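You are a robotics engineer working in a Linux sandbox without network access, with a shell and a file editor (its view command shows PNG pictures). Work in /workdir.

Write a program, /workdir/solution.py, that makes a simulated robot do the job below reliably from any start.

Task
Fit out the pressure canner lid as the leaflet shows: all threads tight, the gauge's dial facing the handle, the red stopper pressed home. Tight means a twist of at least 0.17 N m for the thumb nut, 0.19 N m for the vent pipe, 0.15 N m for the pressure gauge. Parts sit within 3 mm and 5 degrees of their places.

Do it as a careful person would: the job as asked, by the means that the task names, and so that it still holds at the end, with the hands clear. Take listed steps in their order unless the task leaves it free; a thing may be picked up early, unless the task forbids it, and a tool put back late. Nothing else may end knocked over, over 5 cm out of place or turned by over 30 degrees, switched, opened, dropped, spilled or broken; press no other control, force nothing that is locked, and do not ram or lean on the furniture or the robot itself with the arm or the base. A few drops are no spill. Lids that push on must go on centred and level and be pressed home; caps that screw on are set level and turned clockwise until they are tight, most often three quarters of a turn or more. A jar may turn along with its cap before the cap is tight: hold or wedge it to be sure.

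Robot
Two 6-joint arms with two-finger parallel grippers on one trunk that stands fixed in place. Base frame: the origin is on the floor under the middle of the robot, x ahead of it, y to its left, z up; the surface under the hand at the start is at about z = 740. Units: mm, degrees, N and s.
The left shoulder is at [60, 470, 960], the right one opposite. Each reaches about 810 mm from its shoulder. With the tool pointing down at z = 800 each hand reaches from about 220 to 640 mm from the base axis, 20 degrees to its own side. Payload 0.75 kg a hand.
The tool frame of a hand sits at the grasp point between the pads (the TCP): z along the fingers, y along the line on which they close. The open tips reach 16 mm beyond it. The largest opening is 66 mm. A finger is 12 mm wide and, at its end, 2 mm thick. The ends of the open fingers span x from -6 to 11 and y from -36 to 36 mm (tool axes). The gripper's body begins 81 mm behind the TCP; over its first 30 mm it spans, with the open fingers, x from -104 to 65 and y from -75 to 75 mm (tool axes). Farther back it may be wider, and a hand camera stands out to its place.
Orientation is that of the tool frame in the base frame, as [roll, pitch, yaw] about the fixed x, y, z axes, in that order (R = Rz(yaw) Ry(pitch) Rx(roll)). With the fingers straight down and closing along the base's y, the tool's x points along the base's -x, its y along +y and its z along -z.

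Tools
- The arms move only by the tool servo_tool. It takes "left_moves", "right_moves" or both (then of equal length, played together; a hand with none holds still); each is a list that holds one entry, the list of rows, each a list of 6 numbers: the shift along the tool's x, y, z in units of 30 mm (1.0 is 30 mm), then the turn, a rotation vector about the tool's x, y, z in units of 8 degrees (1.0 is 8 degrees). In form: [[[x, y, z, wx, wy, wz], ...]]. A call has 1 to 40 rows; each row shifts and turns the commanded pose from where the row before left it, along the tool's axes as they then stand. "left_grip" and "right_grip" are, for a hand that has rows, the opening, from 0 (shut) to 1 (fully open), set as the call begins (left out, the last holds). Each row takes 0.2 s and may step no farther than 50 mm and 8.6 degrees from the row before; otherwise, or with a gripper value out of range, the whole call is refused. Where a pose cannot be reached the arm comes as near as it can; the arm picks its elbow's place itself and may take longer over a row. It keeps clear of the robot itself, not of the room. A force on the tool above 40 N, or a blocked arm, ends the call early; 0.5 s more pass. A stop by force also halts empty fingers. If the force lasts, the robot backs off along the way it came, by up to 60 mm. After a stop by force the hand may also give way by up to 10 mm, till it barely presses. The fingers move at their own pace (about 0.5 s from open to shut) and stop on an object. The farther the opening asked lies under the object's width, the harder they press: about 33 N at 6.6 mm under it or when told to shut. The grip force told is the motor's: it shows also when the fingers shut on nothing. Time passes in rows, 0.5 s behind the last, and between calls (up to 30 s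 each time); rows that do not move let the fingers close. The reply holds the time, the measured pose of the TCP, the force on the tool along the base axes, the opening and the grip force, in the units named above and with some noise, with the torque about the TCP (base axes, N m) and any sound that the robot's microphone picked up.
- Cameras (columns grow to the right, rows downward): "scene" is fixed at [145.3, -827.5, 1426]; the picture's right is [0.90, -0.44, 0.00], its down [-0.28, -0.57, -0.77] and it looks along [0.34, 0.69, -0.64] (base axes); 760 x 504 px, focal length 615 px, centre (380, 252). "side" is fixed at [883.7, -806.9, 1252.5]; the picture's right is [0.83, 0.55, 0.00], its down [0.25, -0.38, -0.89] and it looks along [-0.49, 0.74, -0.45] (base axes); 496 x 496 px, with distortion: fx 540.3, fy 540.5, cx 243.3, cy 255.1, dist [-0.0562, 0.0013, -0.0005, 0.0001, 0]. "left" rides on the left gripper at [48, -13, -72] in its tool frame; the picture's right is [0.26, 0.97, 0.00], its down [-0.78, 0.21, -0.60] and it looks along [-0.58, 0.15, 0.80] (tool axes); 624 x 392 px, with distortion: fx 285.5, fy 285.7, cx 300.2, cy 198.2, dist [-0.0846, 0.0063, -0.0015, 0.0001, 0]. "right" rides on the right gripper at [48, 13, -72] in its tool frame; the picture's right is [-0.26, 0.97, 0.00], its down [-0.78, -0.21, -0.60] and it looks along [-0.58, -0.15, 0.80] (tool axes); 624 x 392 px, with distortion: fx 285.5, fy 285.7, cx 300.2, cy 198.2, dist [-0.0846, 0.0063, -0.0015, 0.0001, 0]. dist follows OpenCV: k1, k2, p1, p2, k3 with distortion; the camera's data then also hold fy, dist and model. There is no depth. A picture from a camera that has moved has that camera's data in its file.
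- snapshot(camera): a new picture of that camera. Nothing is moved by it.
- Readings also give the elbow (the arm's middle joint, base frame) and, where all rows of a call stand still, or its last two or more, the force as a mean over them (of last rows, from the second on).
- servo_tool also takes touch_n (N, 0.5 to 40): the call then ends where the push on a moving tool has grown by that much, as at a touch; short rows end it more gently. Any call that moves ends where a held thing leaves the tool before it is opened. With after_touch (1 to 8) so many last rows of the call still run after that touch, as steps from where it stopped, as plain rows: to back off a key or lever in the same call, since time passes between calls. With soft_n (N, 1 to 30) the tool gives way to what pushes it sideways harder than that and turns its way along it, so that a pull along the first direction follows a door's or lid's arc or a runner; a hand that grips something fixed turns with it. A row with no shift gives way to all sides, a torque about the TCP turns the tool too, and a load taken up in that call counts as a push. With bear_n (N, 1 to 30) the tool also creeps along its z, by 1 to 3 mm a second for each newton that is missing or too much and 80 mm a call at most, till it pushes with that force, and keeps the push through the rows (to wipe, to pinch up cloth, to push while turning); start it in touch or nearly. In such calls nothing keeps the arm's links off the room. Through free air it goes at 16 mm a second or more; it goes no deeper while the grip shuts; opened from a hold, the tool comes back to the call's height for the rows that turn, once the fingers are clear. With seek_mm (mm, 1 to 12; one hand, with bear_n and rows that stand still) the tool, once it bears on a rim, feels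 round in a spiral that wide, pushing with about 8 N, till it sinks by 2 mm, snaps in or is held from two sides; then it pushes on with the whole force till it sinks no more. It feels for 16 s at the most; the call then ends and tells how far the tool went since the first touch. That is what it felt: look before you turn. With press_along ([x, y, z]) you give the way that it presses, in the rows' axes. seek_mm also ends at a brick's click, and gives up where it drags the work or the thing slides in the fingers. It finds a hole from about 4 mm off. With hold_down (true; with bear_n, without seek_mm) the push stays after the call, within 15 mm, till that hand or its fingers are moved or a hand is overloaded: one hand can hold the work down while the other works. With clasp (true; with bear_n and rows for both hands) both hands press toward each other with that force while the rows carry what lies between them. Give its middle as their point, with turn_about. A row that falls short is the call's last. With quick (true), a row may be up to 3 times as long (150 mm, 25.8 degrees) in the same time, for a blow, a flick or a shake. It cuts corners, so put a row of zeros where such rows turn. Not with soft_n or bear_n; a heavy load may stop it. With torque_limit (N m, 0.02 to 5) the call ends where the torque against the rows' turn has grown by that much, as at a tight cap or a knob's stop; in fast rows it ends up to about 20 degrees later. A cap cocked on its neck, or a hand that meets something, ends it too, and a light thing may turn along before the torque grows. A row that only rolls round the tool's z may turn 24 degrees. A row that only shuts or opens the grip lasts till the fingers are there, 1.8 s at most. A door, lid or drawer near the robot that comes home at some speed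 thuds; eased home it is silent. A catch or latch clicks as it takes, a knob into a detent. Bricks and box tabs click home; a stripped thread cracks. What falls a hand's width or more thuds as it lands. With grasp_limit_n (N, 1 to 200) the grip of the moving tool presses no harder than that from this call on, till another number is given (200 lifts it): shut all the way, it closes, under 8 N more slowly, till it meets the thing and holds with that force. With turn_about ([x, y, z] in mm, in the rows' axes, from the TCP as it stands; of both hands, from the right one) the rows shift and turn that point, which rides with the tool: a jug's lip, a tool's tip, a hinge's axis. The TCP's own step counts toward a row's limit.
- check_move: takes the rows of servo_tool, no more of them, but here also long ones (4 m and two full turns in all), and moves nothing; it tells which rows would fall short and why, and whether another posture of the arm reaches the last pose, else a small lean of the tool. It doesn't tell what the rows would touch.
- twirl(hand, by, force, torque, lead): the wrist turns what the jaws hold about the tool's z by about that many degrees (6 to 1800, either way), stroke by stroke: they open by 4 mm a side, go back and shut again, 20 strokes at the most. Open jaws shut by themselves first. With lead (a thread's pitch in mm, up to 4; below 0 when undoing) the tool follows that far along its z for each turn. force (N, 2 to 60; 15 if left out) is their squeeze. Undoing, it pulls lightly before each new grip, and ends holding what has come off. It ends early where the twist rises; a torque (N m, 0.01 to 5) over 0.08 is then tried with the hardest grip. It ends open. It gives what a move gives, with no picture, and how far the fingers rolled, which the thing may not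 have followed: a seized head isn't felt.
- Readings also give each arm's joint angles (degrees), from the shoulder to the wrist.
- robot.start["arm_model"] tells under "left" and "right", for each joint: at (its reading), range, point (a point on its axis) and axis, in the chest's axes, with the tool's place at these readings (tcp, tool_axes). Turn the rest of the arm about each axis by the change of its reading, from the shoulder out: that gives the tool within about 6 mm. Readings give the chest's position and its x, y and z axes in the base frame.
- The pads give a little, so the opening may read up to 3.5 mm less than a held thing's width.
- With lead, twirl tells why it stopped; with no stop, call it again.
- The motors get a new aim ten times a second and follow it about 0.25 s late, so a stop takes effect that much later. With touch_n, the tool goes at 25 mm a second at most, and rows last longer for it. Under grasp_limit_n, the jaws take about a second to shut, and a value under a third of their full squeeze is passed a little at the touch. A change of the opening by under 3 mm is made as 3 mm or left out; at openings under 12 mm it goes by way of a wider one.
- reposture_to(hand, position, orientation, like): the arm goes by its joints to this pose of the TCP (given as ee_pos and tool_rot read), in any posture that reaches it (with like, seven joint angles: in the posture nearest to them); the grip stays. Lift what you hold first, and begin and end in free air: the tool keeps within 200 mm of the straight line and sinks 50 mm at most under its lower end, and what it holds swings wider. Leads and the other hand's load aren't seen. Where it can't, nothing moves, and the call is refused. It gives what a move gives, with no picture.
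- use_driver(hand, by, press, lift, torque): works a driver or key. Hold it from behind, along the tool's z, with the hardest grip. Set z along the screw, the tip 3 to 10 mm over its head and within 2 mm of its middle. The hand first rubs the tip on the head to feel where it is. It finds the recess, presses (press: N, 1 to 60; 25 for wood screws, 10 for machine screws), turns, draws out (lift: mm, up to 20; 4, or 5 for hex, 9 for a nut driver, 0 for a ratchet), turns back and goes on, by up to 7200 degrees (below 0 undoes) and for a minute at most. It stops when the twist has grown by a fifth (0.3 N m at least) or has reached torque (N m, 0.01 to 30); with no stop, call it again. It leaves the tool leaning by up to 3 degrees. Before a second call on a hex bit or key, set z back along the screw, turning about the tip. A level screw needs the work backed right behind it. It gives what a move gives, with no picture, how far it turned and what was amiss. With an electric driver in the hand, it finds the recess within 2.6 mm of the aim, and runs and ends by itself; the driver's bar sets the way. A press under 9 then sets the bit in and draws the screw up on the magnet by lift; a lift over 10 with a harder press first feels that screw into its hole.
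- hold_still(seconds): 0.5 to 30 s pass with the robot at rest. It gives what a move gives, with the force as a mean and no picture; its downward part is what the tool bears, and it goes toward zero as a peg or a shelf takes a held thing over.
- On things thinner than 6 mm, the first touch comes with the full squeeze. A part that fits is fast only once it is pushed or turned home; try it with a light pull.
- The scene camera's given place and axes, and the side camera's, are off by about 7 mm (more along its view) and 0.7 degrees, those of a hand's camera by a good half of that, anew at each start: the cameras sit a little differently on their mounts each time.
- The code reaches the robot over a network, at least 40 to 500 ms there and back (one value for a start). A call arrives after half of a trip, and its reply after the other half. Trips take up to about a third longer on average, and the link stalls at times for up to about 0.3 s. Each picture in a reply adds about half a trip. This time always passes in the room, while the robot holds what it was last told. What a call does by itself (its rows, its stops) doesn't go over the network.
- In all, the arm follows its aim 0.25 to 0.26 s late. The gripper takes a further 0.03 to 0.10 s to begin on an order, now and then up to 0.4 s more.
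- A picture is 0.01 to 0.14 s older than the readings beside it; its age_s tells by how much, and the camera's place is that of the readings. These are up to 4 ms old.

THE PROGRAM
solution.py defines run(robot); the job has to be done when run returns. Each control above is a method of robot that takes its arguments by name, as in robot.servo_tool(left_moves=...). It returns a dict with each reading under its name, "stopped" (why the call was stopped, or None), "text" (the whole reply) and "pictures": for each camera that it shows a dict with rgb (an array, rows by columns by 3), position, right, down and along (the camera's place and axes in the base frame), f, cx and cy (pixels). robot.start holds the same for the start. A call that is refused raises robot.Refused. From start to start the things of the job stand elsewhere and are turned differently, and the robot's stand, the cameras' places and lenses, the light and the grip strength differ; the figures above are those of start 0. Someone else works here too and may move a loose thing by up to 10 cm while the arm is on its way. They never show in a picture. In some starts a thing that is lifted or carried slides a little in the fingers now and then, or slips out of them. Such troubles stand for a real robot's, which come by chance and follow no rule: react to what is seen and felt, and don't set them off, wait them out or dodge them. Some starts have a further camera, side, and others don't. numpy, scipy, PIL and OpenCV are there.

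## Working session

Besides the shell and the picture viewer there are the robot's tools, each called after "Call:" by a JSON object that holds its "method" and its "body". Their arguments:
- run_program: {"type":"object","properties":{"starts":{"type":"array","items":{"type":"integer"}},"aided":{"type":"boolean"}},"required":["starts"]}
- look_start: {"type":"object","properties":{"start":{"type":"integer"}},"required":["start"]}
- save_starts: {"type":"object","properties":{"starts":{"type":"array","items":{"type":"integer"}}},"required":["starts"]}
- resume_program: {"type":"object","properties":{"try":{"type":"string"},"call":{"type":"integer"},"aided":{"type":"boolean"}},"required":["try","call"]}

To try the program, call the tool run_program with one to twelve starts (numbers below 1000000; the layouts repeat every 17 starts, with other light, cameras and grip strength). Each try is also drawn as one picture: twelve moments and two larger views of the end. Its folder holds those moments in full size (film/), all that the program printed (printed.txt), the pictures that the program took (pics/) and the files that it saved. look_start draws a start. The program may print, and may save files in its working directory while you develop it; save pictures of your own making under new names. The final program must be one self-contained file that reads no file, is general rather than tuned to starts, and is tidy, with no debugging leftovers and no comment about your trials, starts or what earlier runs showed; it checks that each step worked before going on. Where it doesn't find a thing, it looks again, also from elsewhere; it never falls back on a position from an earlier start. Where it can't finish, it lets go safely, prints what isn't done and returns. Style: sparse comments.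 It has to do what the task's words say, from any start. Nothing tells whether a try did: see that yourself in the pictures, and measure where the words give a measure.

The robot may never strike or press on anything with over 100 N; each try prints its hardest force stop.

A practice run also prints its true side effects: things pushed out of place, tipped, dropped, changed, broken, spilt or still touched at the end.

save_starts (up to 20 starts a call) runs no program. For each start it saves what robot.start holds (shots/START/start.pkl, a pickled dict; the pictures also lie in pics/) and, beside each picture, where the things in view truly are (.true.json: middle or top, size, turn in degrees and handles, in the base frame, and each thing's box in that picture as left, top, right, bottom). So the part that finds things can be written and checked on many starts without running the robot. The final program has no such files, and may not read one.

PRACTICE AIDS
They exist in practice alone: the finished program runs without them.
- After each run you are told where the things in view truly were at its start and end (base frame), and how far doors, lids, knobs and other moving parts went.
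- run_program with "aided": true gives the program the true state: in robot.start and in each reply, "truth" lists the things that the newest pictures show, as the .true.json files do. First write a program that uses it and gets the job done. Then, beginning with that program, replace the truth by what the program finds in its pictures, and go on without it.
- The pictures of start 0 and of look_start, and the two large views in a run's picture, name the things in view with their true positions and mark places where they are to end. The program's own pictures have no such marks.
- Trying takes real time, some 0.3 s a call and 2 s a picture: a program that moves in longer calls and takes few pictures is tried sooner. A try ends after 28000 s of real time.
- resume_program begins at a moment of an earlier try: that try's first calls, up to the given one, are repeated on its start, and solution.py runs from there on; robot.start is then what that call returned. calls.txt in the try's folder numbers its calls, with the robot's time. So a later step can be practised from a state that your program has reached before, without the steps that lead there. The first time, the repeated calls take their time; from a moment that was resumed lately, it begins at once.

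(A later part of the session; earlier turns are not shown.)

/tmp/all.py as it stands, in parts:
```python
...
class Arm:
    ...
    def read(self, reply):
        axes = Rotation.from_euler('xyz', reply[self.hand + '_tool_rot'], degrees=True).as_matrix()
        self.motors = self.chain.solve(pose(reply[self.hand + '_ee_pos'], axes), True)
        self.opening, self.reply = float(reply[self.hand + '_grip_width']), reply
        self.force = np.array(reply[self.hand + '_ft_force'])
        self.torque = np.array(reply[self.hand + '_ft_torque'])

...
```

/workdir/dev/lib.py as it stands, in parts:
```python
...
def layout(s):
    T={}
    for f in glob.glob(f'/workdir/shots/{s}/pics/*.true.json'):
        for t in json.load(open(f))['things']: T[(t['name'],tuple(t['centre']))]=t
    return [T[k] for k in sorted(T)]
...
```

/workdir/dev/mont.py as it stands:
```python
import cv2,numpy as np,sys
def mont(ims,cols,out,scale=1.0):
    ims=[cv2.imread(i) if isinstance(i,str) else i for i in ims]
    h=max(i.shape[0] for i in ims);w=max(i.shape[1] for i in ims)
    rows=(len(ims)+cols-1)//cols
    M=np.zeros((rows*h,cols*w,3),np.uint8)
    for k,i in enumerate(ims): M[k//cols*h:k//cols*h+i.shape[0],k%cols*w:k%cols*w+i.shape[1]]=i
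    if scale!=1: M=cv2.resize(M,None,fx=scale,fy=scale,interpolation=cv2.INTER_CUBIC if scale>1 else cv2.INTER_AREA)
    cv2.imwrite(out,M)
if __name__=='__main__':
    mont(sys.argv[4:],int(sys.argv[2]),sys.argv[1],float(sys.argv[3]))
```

```bash
cd /workdir; cat dev/x.py dev/lib.py dev/rec.py dev/mk.sh dev/e10.py
```

```text
CAL={}
def setup(r,start):
    arms={h:Arm(r,h) for h in HANDS}
    for h in HANDS: arms[h].model.values=np.array(CAL[start][h])
    return arms
def tr(r,name,near=None):
    T=[t for t in (r.lastreply if r.log else r.start).get('truth',[]) if name in t['name'] and 'size' in t]
    return [(t['centre'],t['yaw'],t['tilt']) for t in T]
def to(a,T,**k):
    q=a.angles(T)
    if q is None: print('unreachable',T[:3,3]); return False
    s=a.follow(a.sweep(q),**k)
    if s: print(s)
    return True
def park(a): to(a,pose([250,450*a.side,1030],pointing_down(0)))
def hop(a,T,z=900,**k):
    if a.tool[2,3]<z-20: a.move(shifted(a.tool,(z-a.tool[2,3])*EZ))
    to(a,shifted(T,max(z-T[2,3],0)*EZ),**k); a.move(T)
def look(a):
    v=a.look(); mask_fingers(v); return v
def eye(a,p,facing,up=70,lean=0):
    G=pose(np.array(p)+up*EZ-bearing(facing)*(up-16)*0.4,pointing_down(facing,lean))
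    hop(a,G,G[2,3]+10); return look(a)
def hold_pose(p,facing,lean=0,at=(1,0,11)):
    R=pointing_down(facing,lean); return pose(np.array(p)-R@np.array(at,float),R)
def in_hand(a,kind,G):
    v=look(a); T,s,C=fit(SHAPES[kind],v.tool@G,[v],(4,.4,4,1,8,1),(14,10,6,4,3,2,2),v.tool[:3,:3])
    G2=inverse(v.tool)@T; print('in hand',kind,'%.2f'%s,G2[:3,3],'was',G[:3,3],'turn',rotvec(G2[:3,:3]@G[:3,:3].T),'open',a.opening)
    a.robot.notes.append((a.robot.n,kind,T)); return G2
def show(a,tag,G=np.eye(4),ref=np.zeros(3)):
    T=a.tool@G; print('%-8s #%d t=%.1f'%(tag,a.robot.n,a.reply['clock']),T[:3,3]-ref,'tilt',T[:2,2]*57.3,'F',a.force,'M',a.torque,'w',a.opening,a.reply['stopped'] or '')
def extra(a):
    print('   TEXT:',' | '.join(l for l in a.reply['text'].split('\n') if not l.startswith(('left_','right_','chest','clock')))[:700])
CAL[7]={'left': [-0.4907, -0.1635, -0.0573, 1.0226, 0.2608, 2.0544, 0.0, -0.0074, 0.0066, 0.0936, -0.1052, -0.0, 3.5386, -1.3339, -3.5151, 0.219, -0.1313, -0.0435, 0.0094, -0.0911, -0.3135], 'right': [-0.1435, -0.0806, -0.3889, 0.7824, 0.5094, -2.2134, 0.0, 0.0077, -0.0092, 0.0096, -0.0593, -0.0, -5.3368, -3.8863, 6.5923, -0.2903, -0.0983, -0.0329, -0.0094, 0.0911, 0.3134]}
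def resume(r,start):
    arms=setup(r,start)
    for a in arms.values(): a.aim_known=False
    return arms
def locate(a,kind,T,facings=(0,-70),spread=(8,8,3,.1,.1,.1),h=10,up=50):
    vs=[eye(a,apply(T,[0,0,h]),f,up) for f in facings]
    T,s,_=fit(SHAPES[kind],T,vs,spread,(12,8,6,4,3,2,2)); print(kind,'at %.2f'%s,T[:3,3],T[:3,2]); return T
def pick(a,kind,P,T,opening=40,force=200,back=25,up=70):
    pre=shifted(T,-back*T[:3,2]); hop(a,pre,max(pre[2,3],830),opening=opening); a.settle(pre,within=1,height=3,tries=2); a.move(T,6); a.settle(T,(0,0,12),.8,1,3); show(a,'pre',ref=T[:3,3])
    G=inverse(a.tool)@P; a.grip(0,force); show(a,'shut',ref=T[:3,3]); a.move(shifted(a.tool,up*EZ)); return in_hand(a,kind,G)
def upright(p,G,facing):
    """tool pose that has the part upright at p, camera facing so"""
    R=np.linalg.inv(G[:3,:3]); x=-R[:,0]
    return pose(p,rot((facing-heading(x))*EZ))@inverse(G)
def insert(a,kind,G,p,facing,steps,z=880):
    hop(a,upright(p+20*EZ,G,facing),z); a.move(upright(p+5*EZ,G,facing),6); a.settle(upright(p+5*EZ,G,facing),G[:3,3],.6,2.5); G=in_hand(a,kind,G); show(a,'above',G,p)
    for dz in steps:
        a.move(upright(p+dz*EZ,G,facing),1.5,free=False); show(a,'down%g'%dz,G,p)
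    return in_hand(a,kind,G)
def call(a,name,**k):
    a.read(getattr(a.robot,name)(hand=a.hand,**k)); a.forget_aim(); extra(a)
LID7=pose([406.95,19.9,741.5],rot(.55*EZ))
def now(a,name,near):
    """truth after a look near a place"""
    eye(a,np.array([near[0],near[1],760.]),0,110); T=tr(a.robot,name); print(T)
    return np.array(min(T,key=lambda t:norm(np.array(t[0][:2])-near[:2]))[0])
def roll(a,deg,pace=23,**k):
    n=int(abs(deg)/pace)+1; s=a.play([[0,0,0,0,0,deg/n/8]]*n,**k)
    if s: a.aim[5]=a.motors[5]
    else: a.aim[5]-=a.side*deg
    return s
def turnpos(a): return -a.side*a.motors[5]
def sounds(a):
    return [l for l in a.reply['text'].split('\n') if 'sound' in l.lower() or 'heard' in l.lower()]
def find_lid(r,a,guess=None):
    if guess is None:
        eye(a,np.array([380,60*a.side,800.]),-30*a.side,130); c,yaw,_=[t for t in tr(r,'canner lid') if t[0][2]<800][0]; guess=pose([c[0]+1,c[1]+1,741.5],rot((yaw+90.5)*EZ))
    vs=[eye(a,apply(guess,[-30,30*a.side,60]),f*a.side,u) for f,u in((-20,90),(-80,75))]
    T,s,_=fit(LID,guess,vs,(8,8,1.5,.1,.1,4)); print('lid %.2f'%s,T[:3,3],'%.2f'%heading(T[:3,0])); return T
def opened(a,w=45,up=50):
    a.grip(w); a.move(shifted(a.tool,up*EZ))
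import glob,sys,pickle,time,os
sys.path.insert(0,'/workdir/dev')
from mont import mont
exec(compile(''.join(open(f).read() for f in sorted(glob.glob('/workdir/src/*.py'))),'/tmp/all.py','exec'))
open('/tmp/all.py','w').write(''.join(open(f).read() for f in sorted(glob.glob('/workdir/src/*.py'))))
np.set_printoptions(precision=2,suppress=True,linewidth=220)
def rpy(a): return Rotation.from_euler('xyz',a,degrees=True).as_matrix()
def load(run,models=None):
    """views (in order) and the log"""
    if not run.startswith('runs/'): run=glob.glob('/workdir/runs/%s*'%run)[0]
    L=pickle.load(open(run+'/log.pkl','rb'))
    pngs=[f for f in sorted(glob.glob(run+'/pics/*.png'),key=lambda f:int(os.path.basename(f).split('_')[0])) if not os.path.basename(f).startswith('000')]
    models=models or {h:ArmModel(h) for h in HANDS}
    V=[];last=L['start'];k=0
    for n,(name,kw,d) in enumerate(L['log']):
        if 'left_ee_pos' in d: last=d
        for c,p in d['pictures'].items():
            f=pngs[k];k+=1; assert c in f
            if c in HANDS:
                p=dict(p,rgb=cv2.imread(f)[...,::-1].copy()); v=View(p,models[c],last[c+'_grip_width']); v.call=n+1; v.file=f; v.truth=d.get('truth'); V.append(v)
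    return V,L,models
def load5():
    V,L,mod=load('005'); c=pickle.load(open('/workdir/dev/cal_7.pkl','rb'))
    for h in HANDS: mod[h].values=c[h].copy()
    for v in V: v.update()
    return V,L,mod
def tri(obs):
    rays=np.array([v.rays([p])[0] for v,p in obs]);eyes=np.array([v.eye for v,p in obs])
    A=np.eye(3)-rays[:,:,None]*rays[:,None]; x=np.linalg.solve(A.sum(0),np.einsum('nij,nj->i',A,eyes))
    return x,np.array([norm(v.project(x)-p) for v,p in obs])
def crop(v,p,half,size=300,lines=(),up=True):
    """magnified crop about the 3D point p, half = half width in mm"""
    c=v.project(p); d=(np.asarray(p)-v.eye)@v.camera[:3,2]; h=half*285/max(d,1); s=size/(2*h)
    M=np.array([[s,0,size/2-s*c[0]],[0,s,size/2-s*c[1]]])
    if up: M=np.array([[-1,0,size-1],[0,-1,size-1]])@np.vstack([M,[0,0,1]])
    im=cv2.warpAffine(v.rgb[...,::-1],M,(size,size),flags=cv2.INTER_CUBIC)
    for pts,col in lines:
        if len(pts)==0: continue
        u=(v.project(pts) if np.shape(pts)[-1]==3 else np.asarray(pts))@M[:,:2].T+M[:,2]
        for x in u.reshape(-1,2):
            if np.abs(x).max()<5000: cv2.circle(im,tuple(np.round(x*8).astype(int).tolist()),6,col,-1,cv2.LINE_AA,3)
    return im
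def label(im,t): cv2.putText(im,str(t),(3,14),0,0.5,(0,0,255),1,cv2.LINE_AA); return im
def measure(build,p,T,views,reaches=(5,4,3,2,2,1.5,1.5),spread=(5,5,5,5,5,.01),out=None,half=30,centre=(0,0,0),pw=0.3,size=300):
    from scipy.spatial import cKDTree
    p=np.array(p,float); T0=T.copy()
    def edges(p,T):
        sh=build(p)
        for v in views:
            P,t,o,own=outline(sh,apply(inverse(T),v.eye)); P=apply(T,P); u=v.project(P)
            yield v,u,unit((v.project(P+0.1*t@T[:3,:3].T)-u)[:,::-1]*[1,-1])
    mv=lambda T,x: pose(T[:3,3]+x[:3],rot(x[3:6])@T[:3,:3])
    for reach in reaches:
        obs=[];idx=[]
        for v,u,n in edges(p,T):
            ok=v.shows(u); u=u[ok];n=n[ok]
            if len(u)<3: obs.append(np.zeros((0,2))); continue
            st=np.arange(-reach,reach+.01,0.1); S=edge_strength(v,u,n,st); b=(S*np.exp(-(st/reach/2)**2)).argmax(1); g=(S.max(1)>5)&(b>0)&(b<len(st)-1)
            obs.append((u+st[b][:,None]*n)[g])
        def res(x):
            o=[]
            for (v,u,n),ob in zip(edges(p+x[6:],mv(T,x)),obs):
                j=cKDTree(u).query(ob)[1]; o.append(((ob-u[j])*n[j]).sum(1))
            return np.concatenate(o)
        x=np.zeros(6+len(p)); r=res(x); J=np.array([(res(x+0.02*e)-r)/0.02 for e in np.eye(len(x))]).T
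        w=1/(1+(r/(reach/2))**2)**2*(np.abs(J).max(1)<8)
        Pr=np.diag(np.r_[1/np.square(spread),np.full(len(p),pw)])
        dr=np.r_[T[:3,3]-T0[:3,3],rotvec(T[:3,:3]@T0[:3,:3].T),np.zeros(len(p))]
        x=-np.linalg.solve(J.T@(w[:,None]*J)+Pr,J.T@(w*r)+Pr@dr); p=p+x[6:]; T=mv(T,x)
    print('med %.2f'%np.median(np.abs(r)),'p',p,'at',T[:3,3],'z',T[:3,2],'x',T[:3,0])
    return p,T,[crop(v,apply(T,centre),half,size,[(u,(255,0,255))]) for v,u,n in edges(p,T)]
import json
def layout(s):
    T={}
    for f in glob.glob(f'/workdir/shots/{s}/pics/*.true.json'):
        for t in json.load(open(f))['things']: T[(t['name'],tuple(t['centre']))]=t
    return [T[k] for k in sorted(T)]
def plot(series,w=900,h=240,title='',dots=True):
    im=np.full((h,w,3),255,np.uint8); X=np.concatenate([s[0] for s in series]);Y=np.concatenate([s[1] for s in series])
    x0,x1,y0,y1=X.min(),X.max(),Y.min(),Y.max(); px=lambda x,y:np.c_[30+(x-x0)/(x1-x0+1e-9)*(w-40),h-10-(y-y0)/(y1-y0+1e-9)*(h-20)].round().astype(np.int32)
    st=10**np.floor(np.log10((y1-y0)/2+1e-9)); st*=5 if (y1-y0)/st>12 else 1
    for g in np.arange(np.ceil(y0/st),y1/st)*st:
        p=px(np.array([x0,x1]),np.array([g,g])); cv2.line(im,tuple(p[0].tolist()),tuple(p[1].tolist()),(225,225,225)); cv2.putText(im,'%g'%round(g,4),(0,int(p[0][1])),0,.33,(0,0,0))
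    for (x,y),c in zip(series,[(200,0,0),(0,0,220),(0,150,0),(0,150,200),(150,0,150),(0,0,0)]*9):
        p=px(np.array(x),np.array(y)); cv2.polylines(im,[p],False,c,1,cv2.LINE_AA)
        if dots:
            for q in p: cv2.circle(im,tuple(q.tolist()),2,c,-1)
    cv2.putText(im,title,(40,12),0,.45,(0,0,0)); return im


import pickle, time
class Rec:
    def __init__(s, robot):
        s.r=robot; s.start=robot.start; s.Refused=robot.Refused; s.log=[]; s.n=0; s.truth={}; s.notes=[]
    def __getattr__(s, name):
        def f(**k):
            s.n+=1
            r=getattr(s.r,name)(**k)
            d={a:b for a,b in r.items() if a not in('pictures',)}
            d['pictures']={c:{a:b for a,b in p.items() if a!='rgb'} for c,p in r.get('pictures',{}).items()}
            s.log.append((name,k,d)); s.lastreply=r
            return r
        return f
    def save(s):
        pickle.dump(dict(log=s.log,notes=s.notes,start={a:b for a,b in s.start.items() if a!='pictures'}),open('log.pkl','wb'))
np.set_printoptions(precision=2,suppress=True,linewidth=220)
def run(robot):
    r=Rec(robot)
    try: experiment(r)
    finally: r.save()
#!/bin/bash
cd /workdir; cat src/*.py dev/rec.py "$@" > solution.py; python3 -c "import ast;ast.parse(open('solution.py').read())"
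def experiment(r):
    arms=resume(r,7); a=arms['left']; park(a)
    lid=find_lid(r,a)
    # slide the lid by the handle
    T=hold_pose(apply(lid,[0,15,LID_TOP+27]),heading(lid[:3,0])-90,0,(2,0,9))
    hop(a,shifted(T,25*EZ),850,opening=45); a.move(T,6); a.settle(T,within=1,tries=2); a.grip(0); show(a,'bar',ref=T[:3,3])
    for k in(1,2,3):
        a.move(shifted(T,[-27*k,0,0]),5,free=False); show(a,'drag',ref=T[:3,3])
    opened(a); lid=find_lid(r,a); print(tr(r,'canner lid')[0])
    for near,site in(((375,250),GAUGE_PORT),((375,310),VENT_PORT)):
        c=now(a,'washer',near); P=locate(a,'washer',pose(c-[0,0,.5]),h=2)
        G=pick(a,'washer',P,hold_pose(apply(P,[0,0,2]),0,0,(2,0,12.5)))
        p=apply(lid,site); G=insert(a,'washer',G,p,-45,(1,-2,-5,-8))
        opened(a); look(a); print(tr(r,'washer'),tr(r,'canner lid')[0])
    # where the pads hold
    c=now(a,'nut',(310,368))
    for x,z in((-9,11),(-6,11),(-3,11),(0,11),(4,11),(8,11),(11,11),(14,11),(2,14),(2,17)):
        c=now0=np.array(min(tr(r,'nut'),key=lambda t:norm(np.array(t[0])-c))[0]); 
        T=hold_pose(c+[0,.8,1],0,0,(x,0,z)); hop(a,shifted(T,12*EZ),T[2,3]+12,opening=40); a.move(T,5); a.settle(T,(0,0,12),.6,1,3)
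        v=look(a); P,s,_=fit(SHAPES['nut'],pose(c-[0,0,7]),[v],(3,3,.5,.1,.1,.1)); g=apply(inverse(v.tool)@P,[0,0,8])
        w1=a.grip(0,6); w2=a.grip(0,200); v=look(a); P,s,_=fit(SHAPES['nut'],P,[v],(6,3,.5,.1,.1,.1),(20,12,8,4,2,2)); print('pad',g,w1,w2,apply(inverse(v.tool)@P,[0,0,8]),'%.2f'%s)
        a.grip(40); look(a)
    opened(a)
```

View /workdir/start0/pics/000_scene.png

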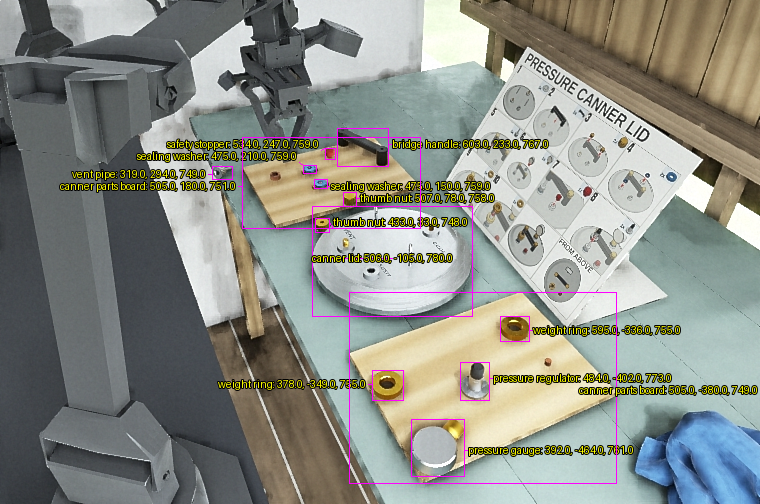

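```bash
cd /workdir; cat dev/e5.py; cat dev/t8.py; cat dev/t3.py; cat dev/mont.py; python3 -c "
exec(open('dev/lib.py').read())
for t in layout(0): print(t)
"; ls shots/0/pics; sed -n 1,60p runs/011_start7/printed.txt | cut -c1-250
```

```text
SURVEY=[(330,330,1000,0,0,0),(250,400,950,-10,-20,0),(470,400,950,-35,-10,15),(460,200,930,30,-10,-10),(330,100,1000,-20,-5,0),
 (400,70,930,-60,10,-15),(450,150,1000,-20,35,10),(350,20,950,40,15,20),(270,150,900,-30,15,-20),(500,300,900,-85,0,10)]
def experiment(r):
    arms={h:Arm(r,h) for h in HANDS}
    def to(a,T,**k):
        q=a.angles(T)
        if q is None: print('unreachable',T[:3,3]); return False
        s=a.follow(a.sweep(q),**k)
        if s: print(s)
        return True
    park=lambda a: to(a,pose([250,450*a.side,1030],pointing_down(0)))
    for a in arms.values(): park(a)
    V=[]
    for a in arms.values():
        for x,y,z,f,l,b in SURVEY:
            R=rot(f*a.side*EZ)@rot(b*a.side*EX)@pointing_down(0,l)
            if to(a,pose([x,y*a.side,z],R)): V.append(a.look())
        park(a)
    T={t['name']:np.array(t['centre']) for t in r.start['truth']}
    rng=np.random.default_rng(0)
    def close(a,p,facings,z,lean=0):
        for f in facings:
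            R=pointing_down(f,lean); G=pose([p[0],p[1],z],R)
            G=shifted(G,-bearing(f)*(z-16-p[2])*0.35)
            if a.angles(G) is None: print('skip',p,f); continue
            to(a,shifted(G,30*EZ)); a.move(G); e0=a.tool[:3,3]-G[:3,3]; n=r.n; ok=a.settle(G); print(e0,r.n-n,ok,a.tool[:3,3]-G[:3,3],rotvec(a.tool[:3,:3]@G[:3,:3].T)); a.look()
        a.move(shifted(a.tool,60*EZ))
    a=arms['left']; lid=T['canner lid']
    close(a,T['bridge handle'],(0,-90,90),830)
    close(a,T['vent pipe'],(0,-90,90),810)
    close(a,T['safety stopper'],(0,-90,90),800)
    close(a,T['thumb nut'],(0,-90),800)
    close(a,T['sealing washer'],(0,-90),800)
    close(a,lid+[0,58,0],(0,-90),860)
    close(a,lid+[0,58,20],(-45,),870,30)
    close(a,lid+[-70,0,0],(0,-90),850)
    to(a,pose([lid[0]-60,lid[1]+60,880],pointing_down(-30)))
    for o in(66,50,35,25,12,0): a.grip(o); a.look()
    a.grip(66); park(a); print(a.lead)
    a=arms['right']
    close(a,T['pressure gauge'],(0,-90,90),830)
    close(a,T['pressure regulator'],(0,90),840)
    close(a,T['weight ring'],(0,90),810)
    close(a,lid+[-50,-50,0],(0,90),850)
    close(a,lid+[0,-58,20],(45,),870,30)
    close(a,lid+[75,0,0],(45,),870,30)
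    to(a,pose([lid[0]-60,lid[1]-60,880],pointing_down(30)))
    for o in(66,35,0): a.grip(o); a.look()
    a.grip(66); print(a.lead)
    G=a.chain.forward(a.aim+[3,-3,-3,0,0,0]); J=list(a.aim[:2])+[0]+list(a.aim[2:])
    a.read(r.reposture_to(hand='right',position=list(G[:3,3]),orientation=list(Rotation.from_matrix(G[:3,:3]).as_euler('xyz',degrees=True)),like=J)); print(a.reply['clock'],a.aim+[3,-3,-3,0,0,0]-a.motors)
    a.aim=a.aim+[3,-3,-3,0,0,0]; a.send([a.aim]); print(a.reply['clock'],a.aim-a.motors)
    close(a,lid+[-50,-50,0],(0,),850)
    park(a)
exec(open('/workdir/dev/lib.py').read())
ims=[];D=[]
for run in ('005_start7','006_start7','010_start7','004_start7'):
  try: L=pickle.load(open('runs/%s/log.pkl'%run,'rb')); L['start']['left_ee_pos']; L['log'][0][1].items()
  except Exception as e: print(run,e); continue
  for h in HANDS:
    ch=Chain(h); P=lambda d:pose(d[h+'_ee_pos'],rpy(d[h+'_tool_rot']))
    T=P(L['start']); qa=ch.solve(T,True); q0=qa.copy(); R=[]
    for n,(name,k,d) in enumerate(L['log']):
        if name=='reposture_to' and k['hand']==h: break
        if name!='servo_tool' or h+'_moves' not in k: continue
        if d['stopped']: break
        way=np.zeros(6);runl=np.zeros(6)
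        for r in k[h+'_moves'][0]:
            T=T@pose(np.array(r[:3])*30,rot(np.array(r[3:])*8)); q1=ch.solve(T,True); st=q1-qa; qa=q1
            mv=np.abs(st)>0.02; runl=np.where(mv,np.where(np.sign(st)==way,runl,0)+np.abs(st),runl); way=np.where(mv,np.sign(st),way)
        q=ch.solve(P(d),True); R.append((qa-q,way*(runl>1)*(np.abs(q-q0)>0.5),ch.gravity(q),st)); q0=q
    if len(R)<30: continue
    R=np.array(R); print(run,h,len(R),'g range',R[:,2].min(0),R[:,2].max(0))
    for j in range(6):
        ok=R[:,1,j]!=0; lag,w,g,st=R[ok,:,j].T
        if ok.sum()<12: continue
        A=np.c_[np.ones(len(w)),g,w,w*np.abs(g),st]; pr=np.diag([.01,.5,.01,.5,.5]) if j in(1,2,3,4) else np.diag([.01,1e3,.01,1e3,.5])
        if j in(3,4): pr=np.diag([.01,.02,.01,.05,.5])
        c=np.linalg.solve(A.T@A+pr,A.T@lag); print('  q%d n%3d'%(j+1,len(w)),'const %.2f g %.3f band %.2f band_g %.3f last %.3f'%tuple(c),'sd %.2f'%np.std(A@c-lag))
exec(open('/workdir/dev/lib.py').read())
run,h,a,b=sys.argv[1],sys.argv[2],int(sys.argv[3]),int(sys.argv[4])
L=pickle.load(open(glob.glob('runs/%s*'%run)[0]+'/log.pkl','rb')); ch=Chain(h)
P=lambda d:pose(d[h+'_ee_pos'],rpy(d[h+'_tool_rot']))
T=P(L['start']); qa0=q0=ch.solve(T,True)
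for n,(name,k,d) in enumerate(L['log']):
    if name!='servo_tool' or h+'_moves' not in k: continue
    for r in k[h+'_moves'][0]: T=T@pose(np.array(r[:3])*30,rot(np.array(r[3:])*8))
    qa=ch.solve(T,True); q=ch.solve(P(d),True)
    if a<=n+1<=b: print('%3d %2d'%(n+1,len(k[h+'_moves'][0])),'daim',(qa-qa0)[:5],'dq',(q-q0)[:5],'lag',(qa-q)[:5])
    qa0,q0=qa,q
import cv2,numpy as np,sys
def mont(ims,cols,out,scale=1.0):
    ims=[cv2.imread(i) if isinstance(i,str) else i for i in ims]
    h=max(i.shape[0] for i in ims);w=max(i.shape[1] for i in ims)
    rows=(len(ims)+cols-1)//cols
    M=np.zeros((rows*h,cols*w,3),np.uint8)
    for k,i in enumerate(ims): M[k//cols*h:k//cols*h+i.shape[0],k%cols*w:k%cols*w+i.shape[1]]=i
    if scale!=1: M=cv2.resize(M,None,fx=scale,fy=scale,interpolation=cv2.INTER_CUBIC if scale>1 else cv2.INTER_AREA)
    cv2.imwrite(out,M)
if __name__=='__main__':
    mont(sys.argv[4:],int(sys.argv[2]),sys.argv[1],float(sys.argv[3]))
{'name': 'bridge handle', 'centre': [603.0, 233.0, 767.0], 'size': [140.0, 24.0, 34.0], 'yaw': -69.0, 'tilt': 0, 'foot_top_z': [750.0, 784.0], 'box': [264, 245, 336, 267]}
{'name': 'canner lid', 'centre': [506.0, -105.0, 780.0], 'size': [270.0, 270.0, 80.0], 'yaw': -87.0, 'tilt': 0, 'foot_top_z': [740.0, 820.0], 'box': [49, 70, 209, 224]}
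{'name': 'canner parts board', 'centre': [505.0, -380.0, 749.0], 'size': [220.0, 300.0, 19.0], 'yaw': -90.0, 'tilt': 0, 'foot_top_z': [740.0, 759.0], 'box': [-39, 8, 42, 115]}
{'name': 'canner parts board', 'centre': [505.0, 180.0, 751.0], 'size': [220.0, 300.0, 22.0], 'yaw': -90.0, 'tilt': 0, 'foot_top_z': [740.0, 761.0], 'box': [216, 104, 384, 271]}
{'name': 'pressure gauge', 'centre': [392.0, -464.0, 761.0], 'size': [56.0, 23.0, 74.0], 'yaw': -67.0, 'tilt': 90, 'foot_top_z': [749.0, 773.0]}
{'name': 'pressure regulator', 'centre': [484.0, -402.0, 773.0], 'size': [38.0, 38.0, 46.0], 'yaw': 86.0, 'tilt': 0, 'foot_top_z': [750.0, 796.0], 'box': [-38, 90, -30, 107]}
{'name': 'safety stopper', 'centre': [534.0, 247.0, 759.0], 'size': [21.0, 21.0, 18.0], 'yaw': -128.0, 'tilt': 0, 'foot_top_z': [750.0, 768.0], 'box': [313, 224, 325, 236]}
{'name': 'sealing washer', 'centre': [475.0, 150.0, 759.0], 'size': [25.0, 25.0, 4.0], 'yaw': -90.0, 'tilt': 0, 'foot_top_z': [757.0, 761.0], 'box': [271, 182, 286, 196]}
{'name': 'sealing washer', 'centre': [475.0, 210.0, 759.0], 'size': [25.0, 25.0, 4.0], 'yaw': -90.0, 'tilt': 0, 'foot_top_z': [757.0, 761.0], 'box': [304, 192, 319, 205]}
{'name': 'thumb nut', 'centre': [433.0, 33.0, 748.0], 'size': [25.0, 25.0, 16.0], 'yaw': -170.0, 'tilt': 180, 'foot_top_z': [740.0, 756.0], 'box': [207, 135, 224, 153]}
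{'name': 'thumb nut', 'centre': [507.0, 78.0, 758.0], 'size': [25.0, 25.0, 16.0], 'yaw': -60.0, 'tilt': 0, 'foot_top_z': [750.0, 766.0], 'box': [226, 183, 241, 199]}
{'name': 'vent pipe', 'centre': [319.0, 294.0, 749.0], 'size': [25.0, 25.0, 44.0], 'yaw': -63.0, 'tilt': 105, 'foot_top_z': [727.0, 772.0], 'box': [388, 114, 406, 143]}
{'name': 'weight ring', 'centre': [378.0, -349.0, 755.0], 'size': [42.0, 42.0, 10.0], 'yaw': 147.0, 'tilt': 0, 'foot_top_z': [750.0, 760.0], 'box': [-33, 19, -11, 55]}
{'name': 'weight ring', 'centre': [595.0, -336.0, 755.0], 'size': [42.0, 42.0, 10.0], 'yaw': -7.0, 'tilt': 0, 'foot_top_z': [750.0, 760.0]}
000_left.json
000_left.png
000_left.true.json
000_right.json
000_right.png
000_right.true.json
000_scene.json
000_scene.png
000_scene.true.json
000_side.json
000_side.png
000_side.true.json
lid 0.43 [425.42  -8.53 741.29] -2.18
bar      #16 t=282.3 [-1.94  6.63 -6.64] tilt [-0.96  2.15] F [ 12.2 -15.2  -1.5] M [-0.1   0.02 -0.01] w 21.1 
drag     #17 t=284.1 [-11.1   10.99  -6.59] tilt [ 0.6  -0.19] F [ 23.8 -23.9  -4.5] M [ 0.32  0.32 -0.02] w 21.1 
drag     #18 t=286.5 [-35.13  14.81  -6.55] tilt [ 0.58 -0.12] F [ 20.6 -19.8  -6.1] M [-0.01  0.03  0.16] w 21.1 
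drag     #19 t=289.1 [-64.59  14.29  -6.28] tilt [0.48 0.02] F [ 16.9 -17.7  -4.8] M [ 0.16 -0.23  0.24] w 21.1 
lid 0.45 [360.06  -1.19 741.67] 2.17
([360.0, -3.0, 780.0], -88.0, 0)
[([375.0, 310.0, 759.0], -90.0, 0), ([375.0, 250.0, 759.0], -90.0, 0)]
washer at 0.81 [375.21 251.46 758.63] [ 0. -0.  1.]
pre      #48 t=319.3 [0.56 0.09 1.59] tilt [ 0.54 -0.3 ] F [ 4.9 -3.7 -5.4] M [-0.08 -0.03  0.03] w 40.0 
shut     #49 t=320.3 [0.85 0.89 1.69] tilt [ 0.55 -0.21] F [ 4.7 -3.  -0.2] M [ 0.   -0.11 -0.04] w 23.7 
in hand washer 0.81 [ 2.22  0.19 16.75] was [ 2.72 -0.01 16.07] turn [ 0.01 -0.9  -0.  ] open 23.7
unreachable [437.6   -0.02 880.  ]
Traceback (most recent call last):
  File "solution.py", line 697, in run
    try: experiment(r)
         ~~~~~~~~~~^^^
  File "solution.py", line 786, in experiment
    p=apply(lid,site); G=insert(a,'washer',G,p,-45,(1,-2,-5,-8))
                         ~~~~~~^^^^^^^^^^^^^^^^^^^^^^^^^^^^^^^^^
  File "solution.py", line 748, in insert
    hop(a,upright(p+20*EZ,G,facing),z); a.move(upright(p+5*EZ,G,facing),6); a.settle(upright(p+5*EZ,G,facing),G[:3,3],.6,2.5); G=in_hand(a,kind,G); show(a,'above',G,p)
    ~~~^^^^^^^^^^^^^^^^^^^^^^^^^^^^^^^
  File "solution.py", line 716, in hop
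    to(a,shifted(T,max(z-T[2,3],0)*EZ),**k); a.move(T)
                                             ~~~~~~^^^
  File "solution.py", line 468, in move
    return self.follow(self.line(goal, pace), opening, free, **options)
                       ~~~~~~~~~^^^^^^^^^^^^
  File "solution.py", line 456, in line
    raise Trouble('a pose is beyond the reach of the %s arm' % self.hand)
<run_path>.Trouble: a pose is beyond the reach of the left arm
```

```bash
cd /workdir; python3 -c "
exec(open('dev/lib.py').read())
ab={'bridge handle':'H','canner lid':'LID','canner parts board':'B','pressure gauge':'G','pressure regulator':'R','safety stopper':'S','sealing washer':'W','thumb nut':'N','vent pipe':'P','weight ring':'O'}
for s in range(17):
    print(s,' '.join('%s(%d,%d%s%s)'%(ab.get(t['name'],t['name']),t['centre'][0],t['centre'][1],',t%d'%t['tilt'] if t['tilt'] not in(0,) and ab.get(t['name']) not in 'GP' else '',',y%d'%t['yaw'] if ab.get(t['name']) in('H','LID','G','P') else '') for t in layout(s)))
"; cat dev/t9.py | head -50
```

```text
0 H(603,233,y-69) LID(506,-105,y-87) B(505,-380) B(505,180) G(392,-464,y-67) R(484,-402) S(534,247) W(475,150) W(475,210) N(433,33,t180) N(507,78) P(319,294,y-63) O(378,-349) O(595,-336)
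1 H(532,213,t5,y51) LID(399,-92,y-92) B(383,-376) B(405,180) G(490,-378,y42) R(410,-452) S(280,95) W(375,150) W(375,210) N(283,187) N(368,299,t34) P(278,266,y99) O(320,-344) O(423,-337)
2 H(562,345,y-120) LID(450,-7,y-90) canner lid leaflet(723,26) B(455,-280) B(455,280) G(345,-231,y60) R(433,-389) S(415,176) W(425,250) W(425,310) N(294,193,t30) N(346,401,t29) P(490,231,y25) O(308,-299) O(497,-291)
3 H(679,291,t5,y24) LID(516,-2,y-86) B(505,-280) B(505,280) G(543,-387,y169) R(563,-233) S(518,263) W(475,250) W(475,310) N(360,252) N(421,193) P(417,378,y-16) O(409,-313) O(479,-366)
4 H(530,371,y168) LID(449,50,y-86) canner lid leaflet(727,5) B(436,-232) B(454,336) G(507,-226,y-52) R(588,-210) S(370,228) W(423,365) W(424,305) N(306,367) N(457,247) P(366,489,y41) O(330,-238) O(428,-333)
5 H(642,274,y-108) LID(458,-47,y-172) canner lid leaflet(730,-87) B(438,259) B(451,-335) G(330,-385,y173) R(312,-295) S(330,165) W(404,285) W(411,226) N(299,208) N(465,345) P(296,330,y99) O(393,-289) O(453,-402)
6 H(665,314,t5,y-99) LID(495,-6,y-87) B(505,-280) B(505,291) G(631,-321,y-24) R(487,-231) S(365,252) W(474,321) W(476,261) N(341,364,t28) N(458,408,t39) P(527,365,y19) O(413,-370) O(559,-351)
7 H(550,289,t5,y38) LID(406,19,y-90) canner lid leaflet(684,-34) B(403,-277) B(405,280) G(512,-240,y114) R(281,-238) S(328,404,t90) W(375,250) W(375,310) N(265,349) N(310,368) P(445,373,y67) O(328,-378) O(399,-377)
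8 H(619,283,y-76) LID(522,-8,y-89) canner lid leaflet(778,27) B(506,-282) B(509,266) G(495,-317,y154) R(643,-306) S(452,183) W(477,238) W(480,298) N(345,263,t27) N(474,361) P(408,329,y-168) O(403,-363) O(411,-282)
9 H(556,304,y-59) LID(468,-52,y-89) canner lid leaflet(719,19) B(452,237) B(457,-329) G(547,-412,y-141) R(381,-289) S(405,167) W(421,266) W(422,206) N(293,161,t33) N(333,115,t32) P(383,239,y80) O(360,-405) O(477,-345)
10 H(693,314,t7,y54) LID(491,1,y86) canner lid leaflet(783,-84) B(505,-280) B(505,280) G(426,-311,y-112) R(494,-259) S(472,360) W(475,250) W(475,310) N(357,271) N(405,177) P(540,381,y-5) O(357,-329) O(481,-385)
11 H(682,209,t5,y141) LID(525,-100,y-90) B(499,-374) B(503,176) G(624,-378,y70) R(542,-483) S(555,265) W(472,147) W(473,207) N(312,124,t180) N(395,78) P(383,291,y106) O(480,-397) O(561,-381)
12 H(576,344,y136) LID(451,-3,y-91) canner lid leaflet(728,12) B(455,-280) B(456,289) G(477,-360,y-26) R(308,-312) S(480,275) W(425,260) W(427,320) N(273,337,t180) N(430,195) P(355,209,y-161) O(582,-384) O(592,-272)
13 H(551,330,t5,y-23) LID(397,59,y-89) canner lid leaflet(681,36) B(381,-224) B(386,342) G(453,-258,y-130) R(386,-328) S(473,434) W(355,313) W(358,373) N(289,249) N(376,254) P(354,444,y24) O(279,-258) O(359,-237)
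14 H(640,292,t5,y-167) LID(490,-5,y-90) B(505,-280) B(505,280) G(393,-359,y44) R(464,-249) S(431,360) W(475,250) W(475,310) N(346,253,t35) N(531,403) P(353,366,y177) O(603,-236) O(653,-383,t25)
15 H(569,359,t5,y-171) LID(452,87,y-92) canner lid leaflet(737,80) B(438,372) B(455,-180) G(458,-192,y161) R(309,-233) S(508,506,t90) W(407,402) W(408,342) N(343,332) N(380,475) P(301,276,y-50) O(562,-271) O(569,-182)
16 H(665,289,t5,y-30) LID(512,5,y-94) B(507,281) B(509,-284) G(557,-381,y-32) R(633,-255) S(347,192) W(477,251) W(477,311) N(419,211) N(558,372) P(500,375,y80) O(374,-384) O(489,-283)
exec(open('/workdir/dev/lib.py').read())
V,L,mod=load5()
for v in V: mask_fingers(v,10)
P,S=feature_tracks(V[:18],[v.clear>0 for v in V[:18]]); P,e,play,C=adjust(V[:18],P,S)
good=np.bincount(S[e<1,1].astype(int),minlength=len(P))>=3; P=P[good]; print(len(P),(P[:,2]>770).sum(),(np.abs(P-[650,0,850]).max(1)>400).sum())
rng=np.random.default_rng(0); P=P[rng.permutation(len(P))[:150]]+[50,-20,0]
m=ArmModel('left'); v=V[0]; v.model=m; v.q=np.array([10,0,90,0,90,0.]); v.update(); mask_fingers(v,12)
cells=np.array([(x,y,755) for x in range(190,740,30) for y in range(-130,540,30) if not(x>600 and y<120)],float)
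cands=[]
while len(cands)<2500:
    c=(int(rng.integers(20,53)*10),int(rng.integers(0,48)*10),int(rng.integers(88,104)*10),int(rng.integers(-10,7)*10),int(rng.integers(-6,8)*5),int(rng.integers(-5,6)*5))
    if c[0]>450 and c[2]<930: continue
    T=pose(c[:3],rot(c[3]*EZ)@rot(c[5]*EX)@pointing_down(0,c[4])); q=m.motor_angles(T)
    if q is None or (q<JOINT_LOW+[8,8,20,60,15,30]).any() or (q>JOINT_HIGH-[8,8,10,60,8,30]).any(): continue
    v.q=q; v.update(); d=cells-v.eye; r=np.linalg.norm(d,axis=1)
    cov=v.shows(v.project(cells))*np.clip((520-r)/200,0,1)*np.clip((-d[:,2]/r-0.45)/.3,0,1)
    vis=v.shows(v.project(P))&(np.abs(unit(P-v.eye)@unit([-.8,0,.6]))>0.45)
    cam,sl=m.camera_slopes(q); off=P-cam[:3,3]; loc=off@cam[:3,:3]; dp=np.maximum(loc[:,2:],20)
    lens=np.concatenate([np.eye(2)/dp[:,:,None],-(loc[:,:2]/dp**2)[:,:,None]],2); bp=285/.8*lens@cam[:3,:3].T*vis[:,None,None]
    Jc=np.concatenate([bp@skew(off),-bp],2)@sl
    cands.append((c,q,cov,np.einsum('nki,nkj->ij',Jc,Jc),np.einsum('nki,nkj->nij',Jc,bp),np.einsum('nki,nkj->nij',bp,bp),vis.sum()))
# what matters: a point seen from a hover pose, against the fingertips afterwards
tests=[]
for x,y,f,l in((400,300,0,0),(450,50,-45,10),(350,0,-50,0),(550,250,-20,30),(300,380,-90,0),(400,100,60,-35)):
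    T=pose([x,y,780],pointing_down(f,l)); q=m.motor_angles(T); qh=m.motor_angles(pose([x-20,y,850],pointing_down(-30,max(l,0))))
    cam,sl=m.camera_slopes(qh); a=sl[3:]-skew(T[:3,3]-cam[:3,3])@sl[:3]
    cam,sl=m.camera_slopes(q); b=sl[3:]-skew(T[:3,3]-cam[:3,3])@sl[:3]; b[:,12:18]=0; tests.append(a-b)
tests=np.vstack(tests)
def score(ids):
    A=sum(cands[i][3] for i in ids)+np.diag(1/ArmModel.SPREAD**2); B=sum(cands[i][4] for i in ids); D=np.linalg.inv(sum(cands[i][5] for i in ids)+1e-5*np.eye(3))
    A=A-np.einsum('nij,nkj->ik',B@D,B); err=np.sqrt(np.trace(tests@np.linalg.solve(A,tests.T))/6)
    cov=sum(cands[i][2] for i in ids); few=sum(cands[i][6]<25 for i in ids)
    return np.exp(-cov*.8).mean()*4+err+0.01*few,err,(cov<1).mean(),(cov<2).mean()
ids=list(rng.integers(0,len(cands),12)); best=score(ids)
for it in range(40000):
    j=ids.copy(); j[rng.integers(12)]=rng.integers(len(cands)); s=score(j)
    if s[0]<best[0]: ids,best=j,s
print(best)
left=list(ids); order=[]; q=np.array([5,-33,126,0,86,7.])
while left:
    k=min(left,key=lambda i:np.abs((cands[i][1]-q)*[2,2,2,1,1,1]).max()); left.remove(k); order.append(k); q=cands[k][1]
print([cands[i][0] for i in order]); print([cands[i][6] for i in order])
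cov=sum(cands[i][2] for i in ids)
for x in sorted(set(cells[:,0]))[::-2]: print(int(x),''.join(str(int(min(c,9))) for c in cov[cells[:,0]==x][::-1]))
```

```bash
cd /workdir; python3 dev/mont.py v/m.png 3 0.62 shots/{3,5,8,10,11,16}/pics/000_scene.png
```

```text
(no output)
```

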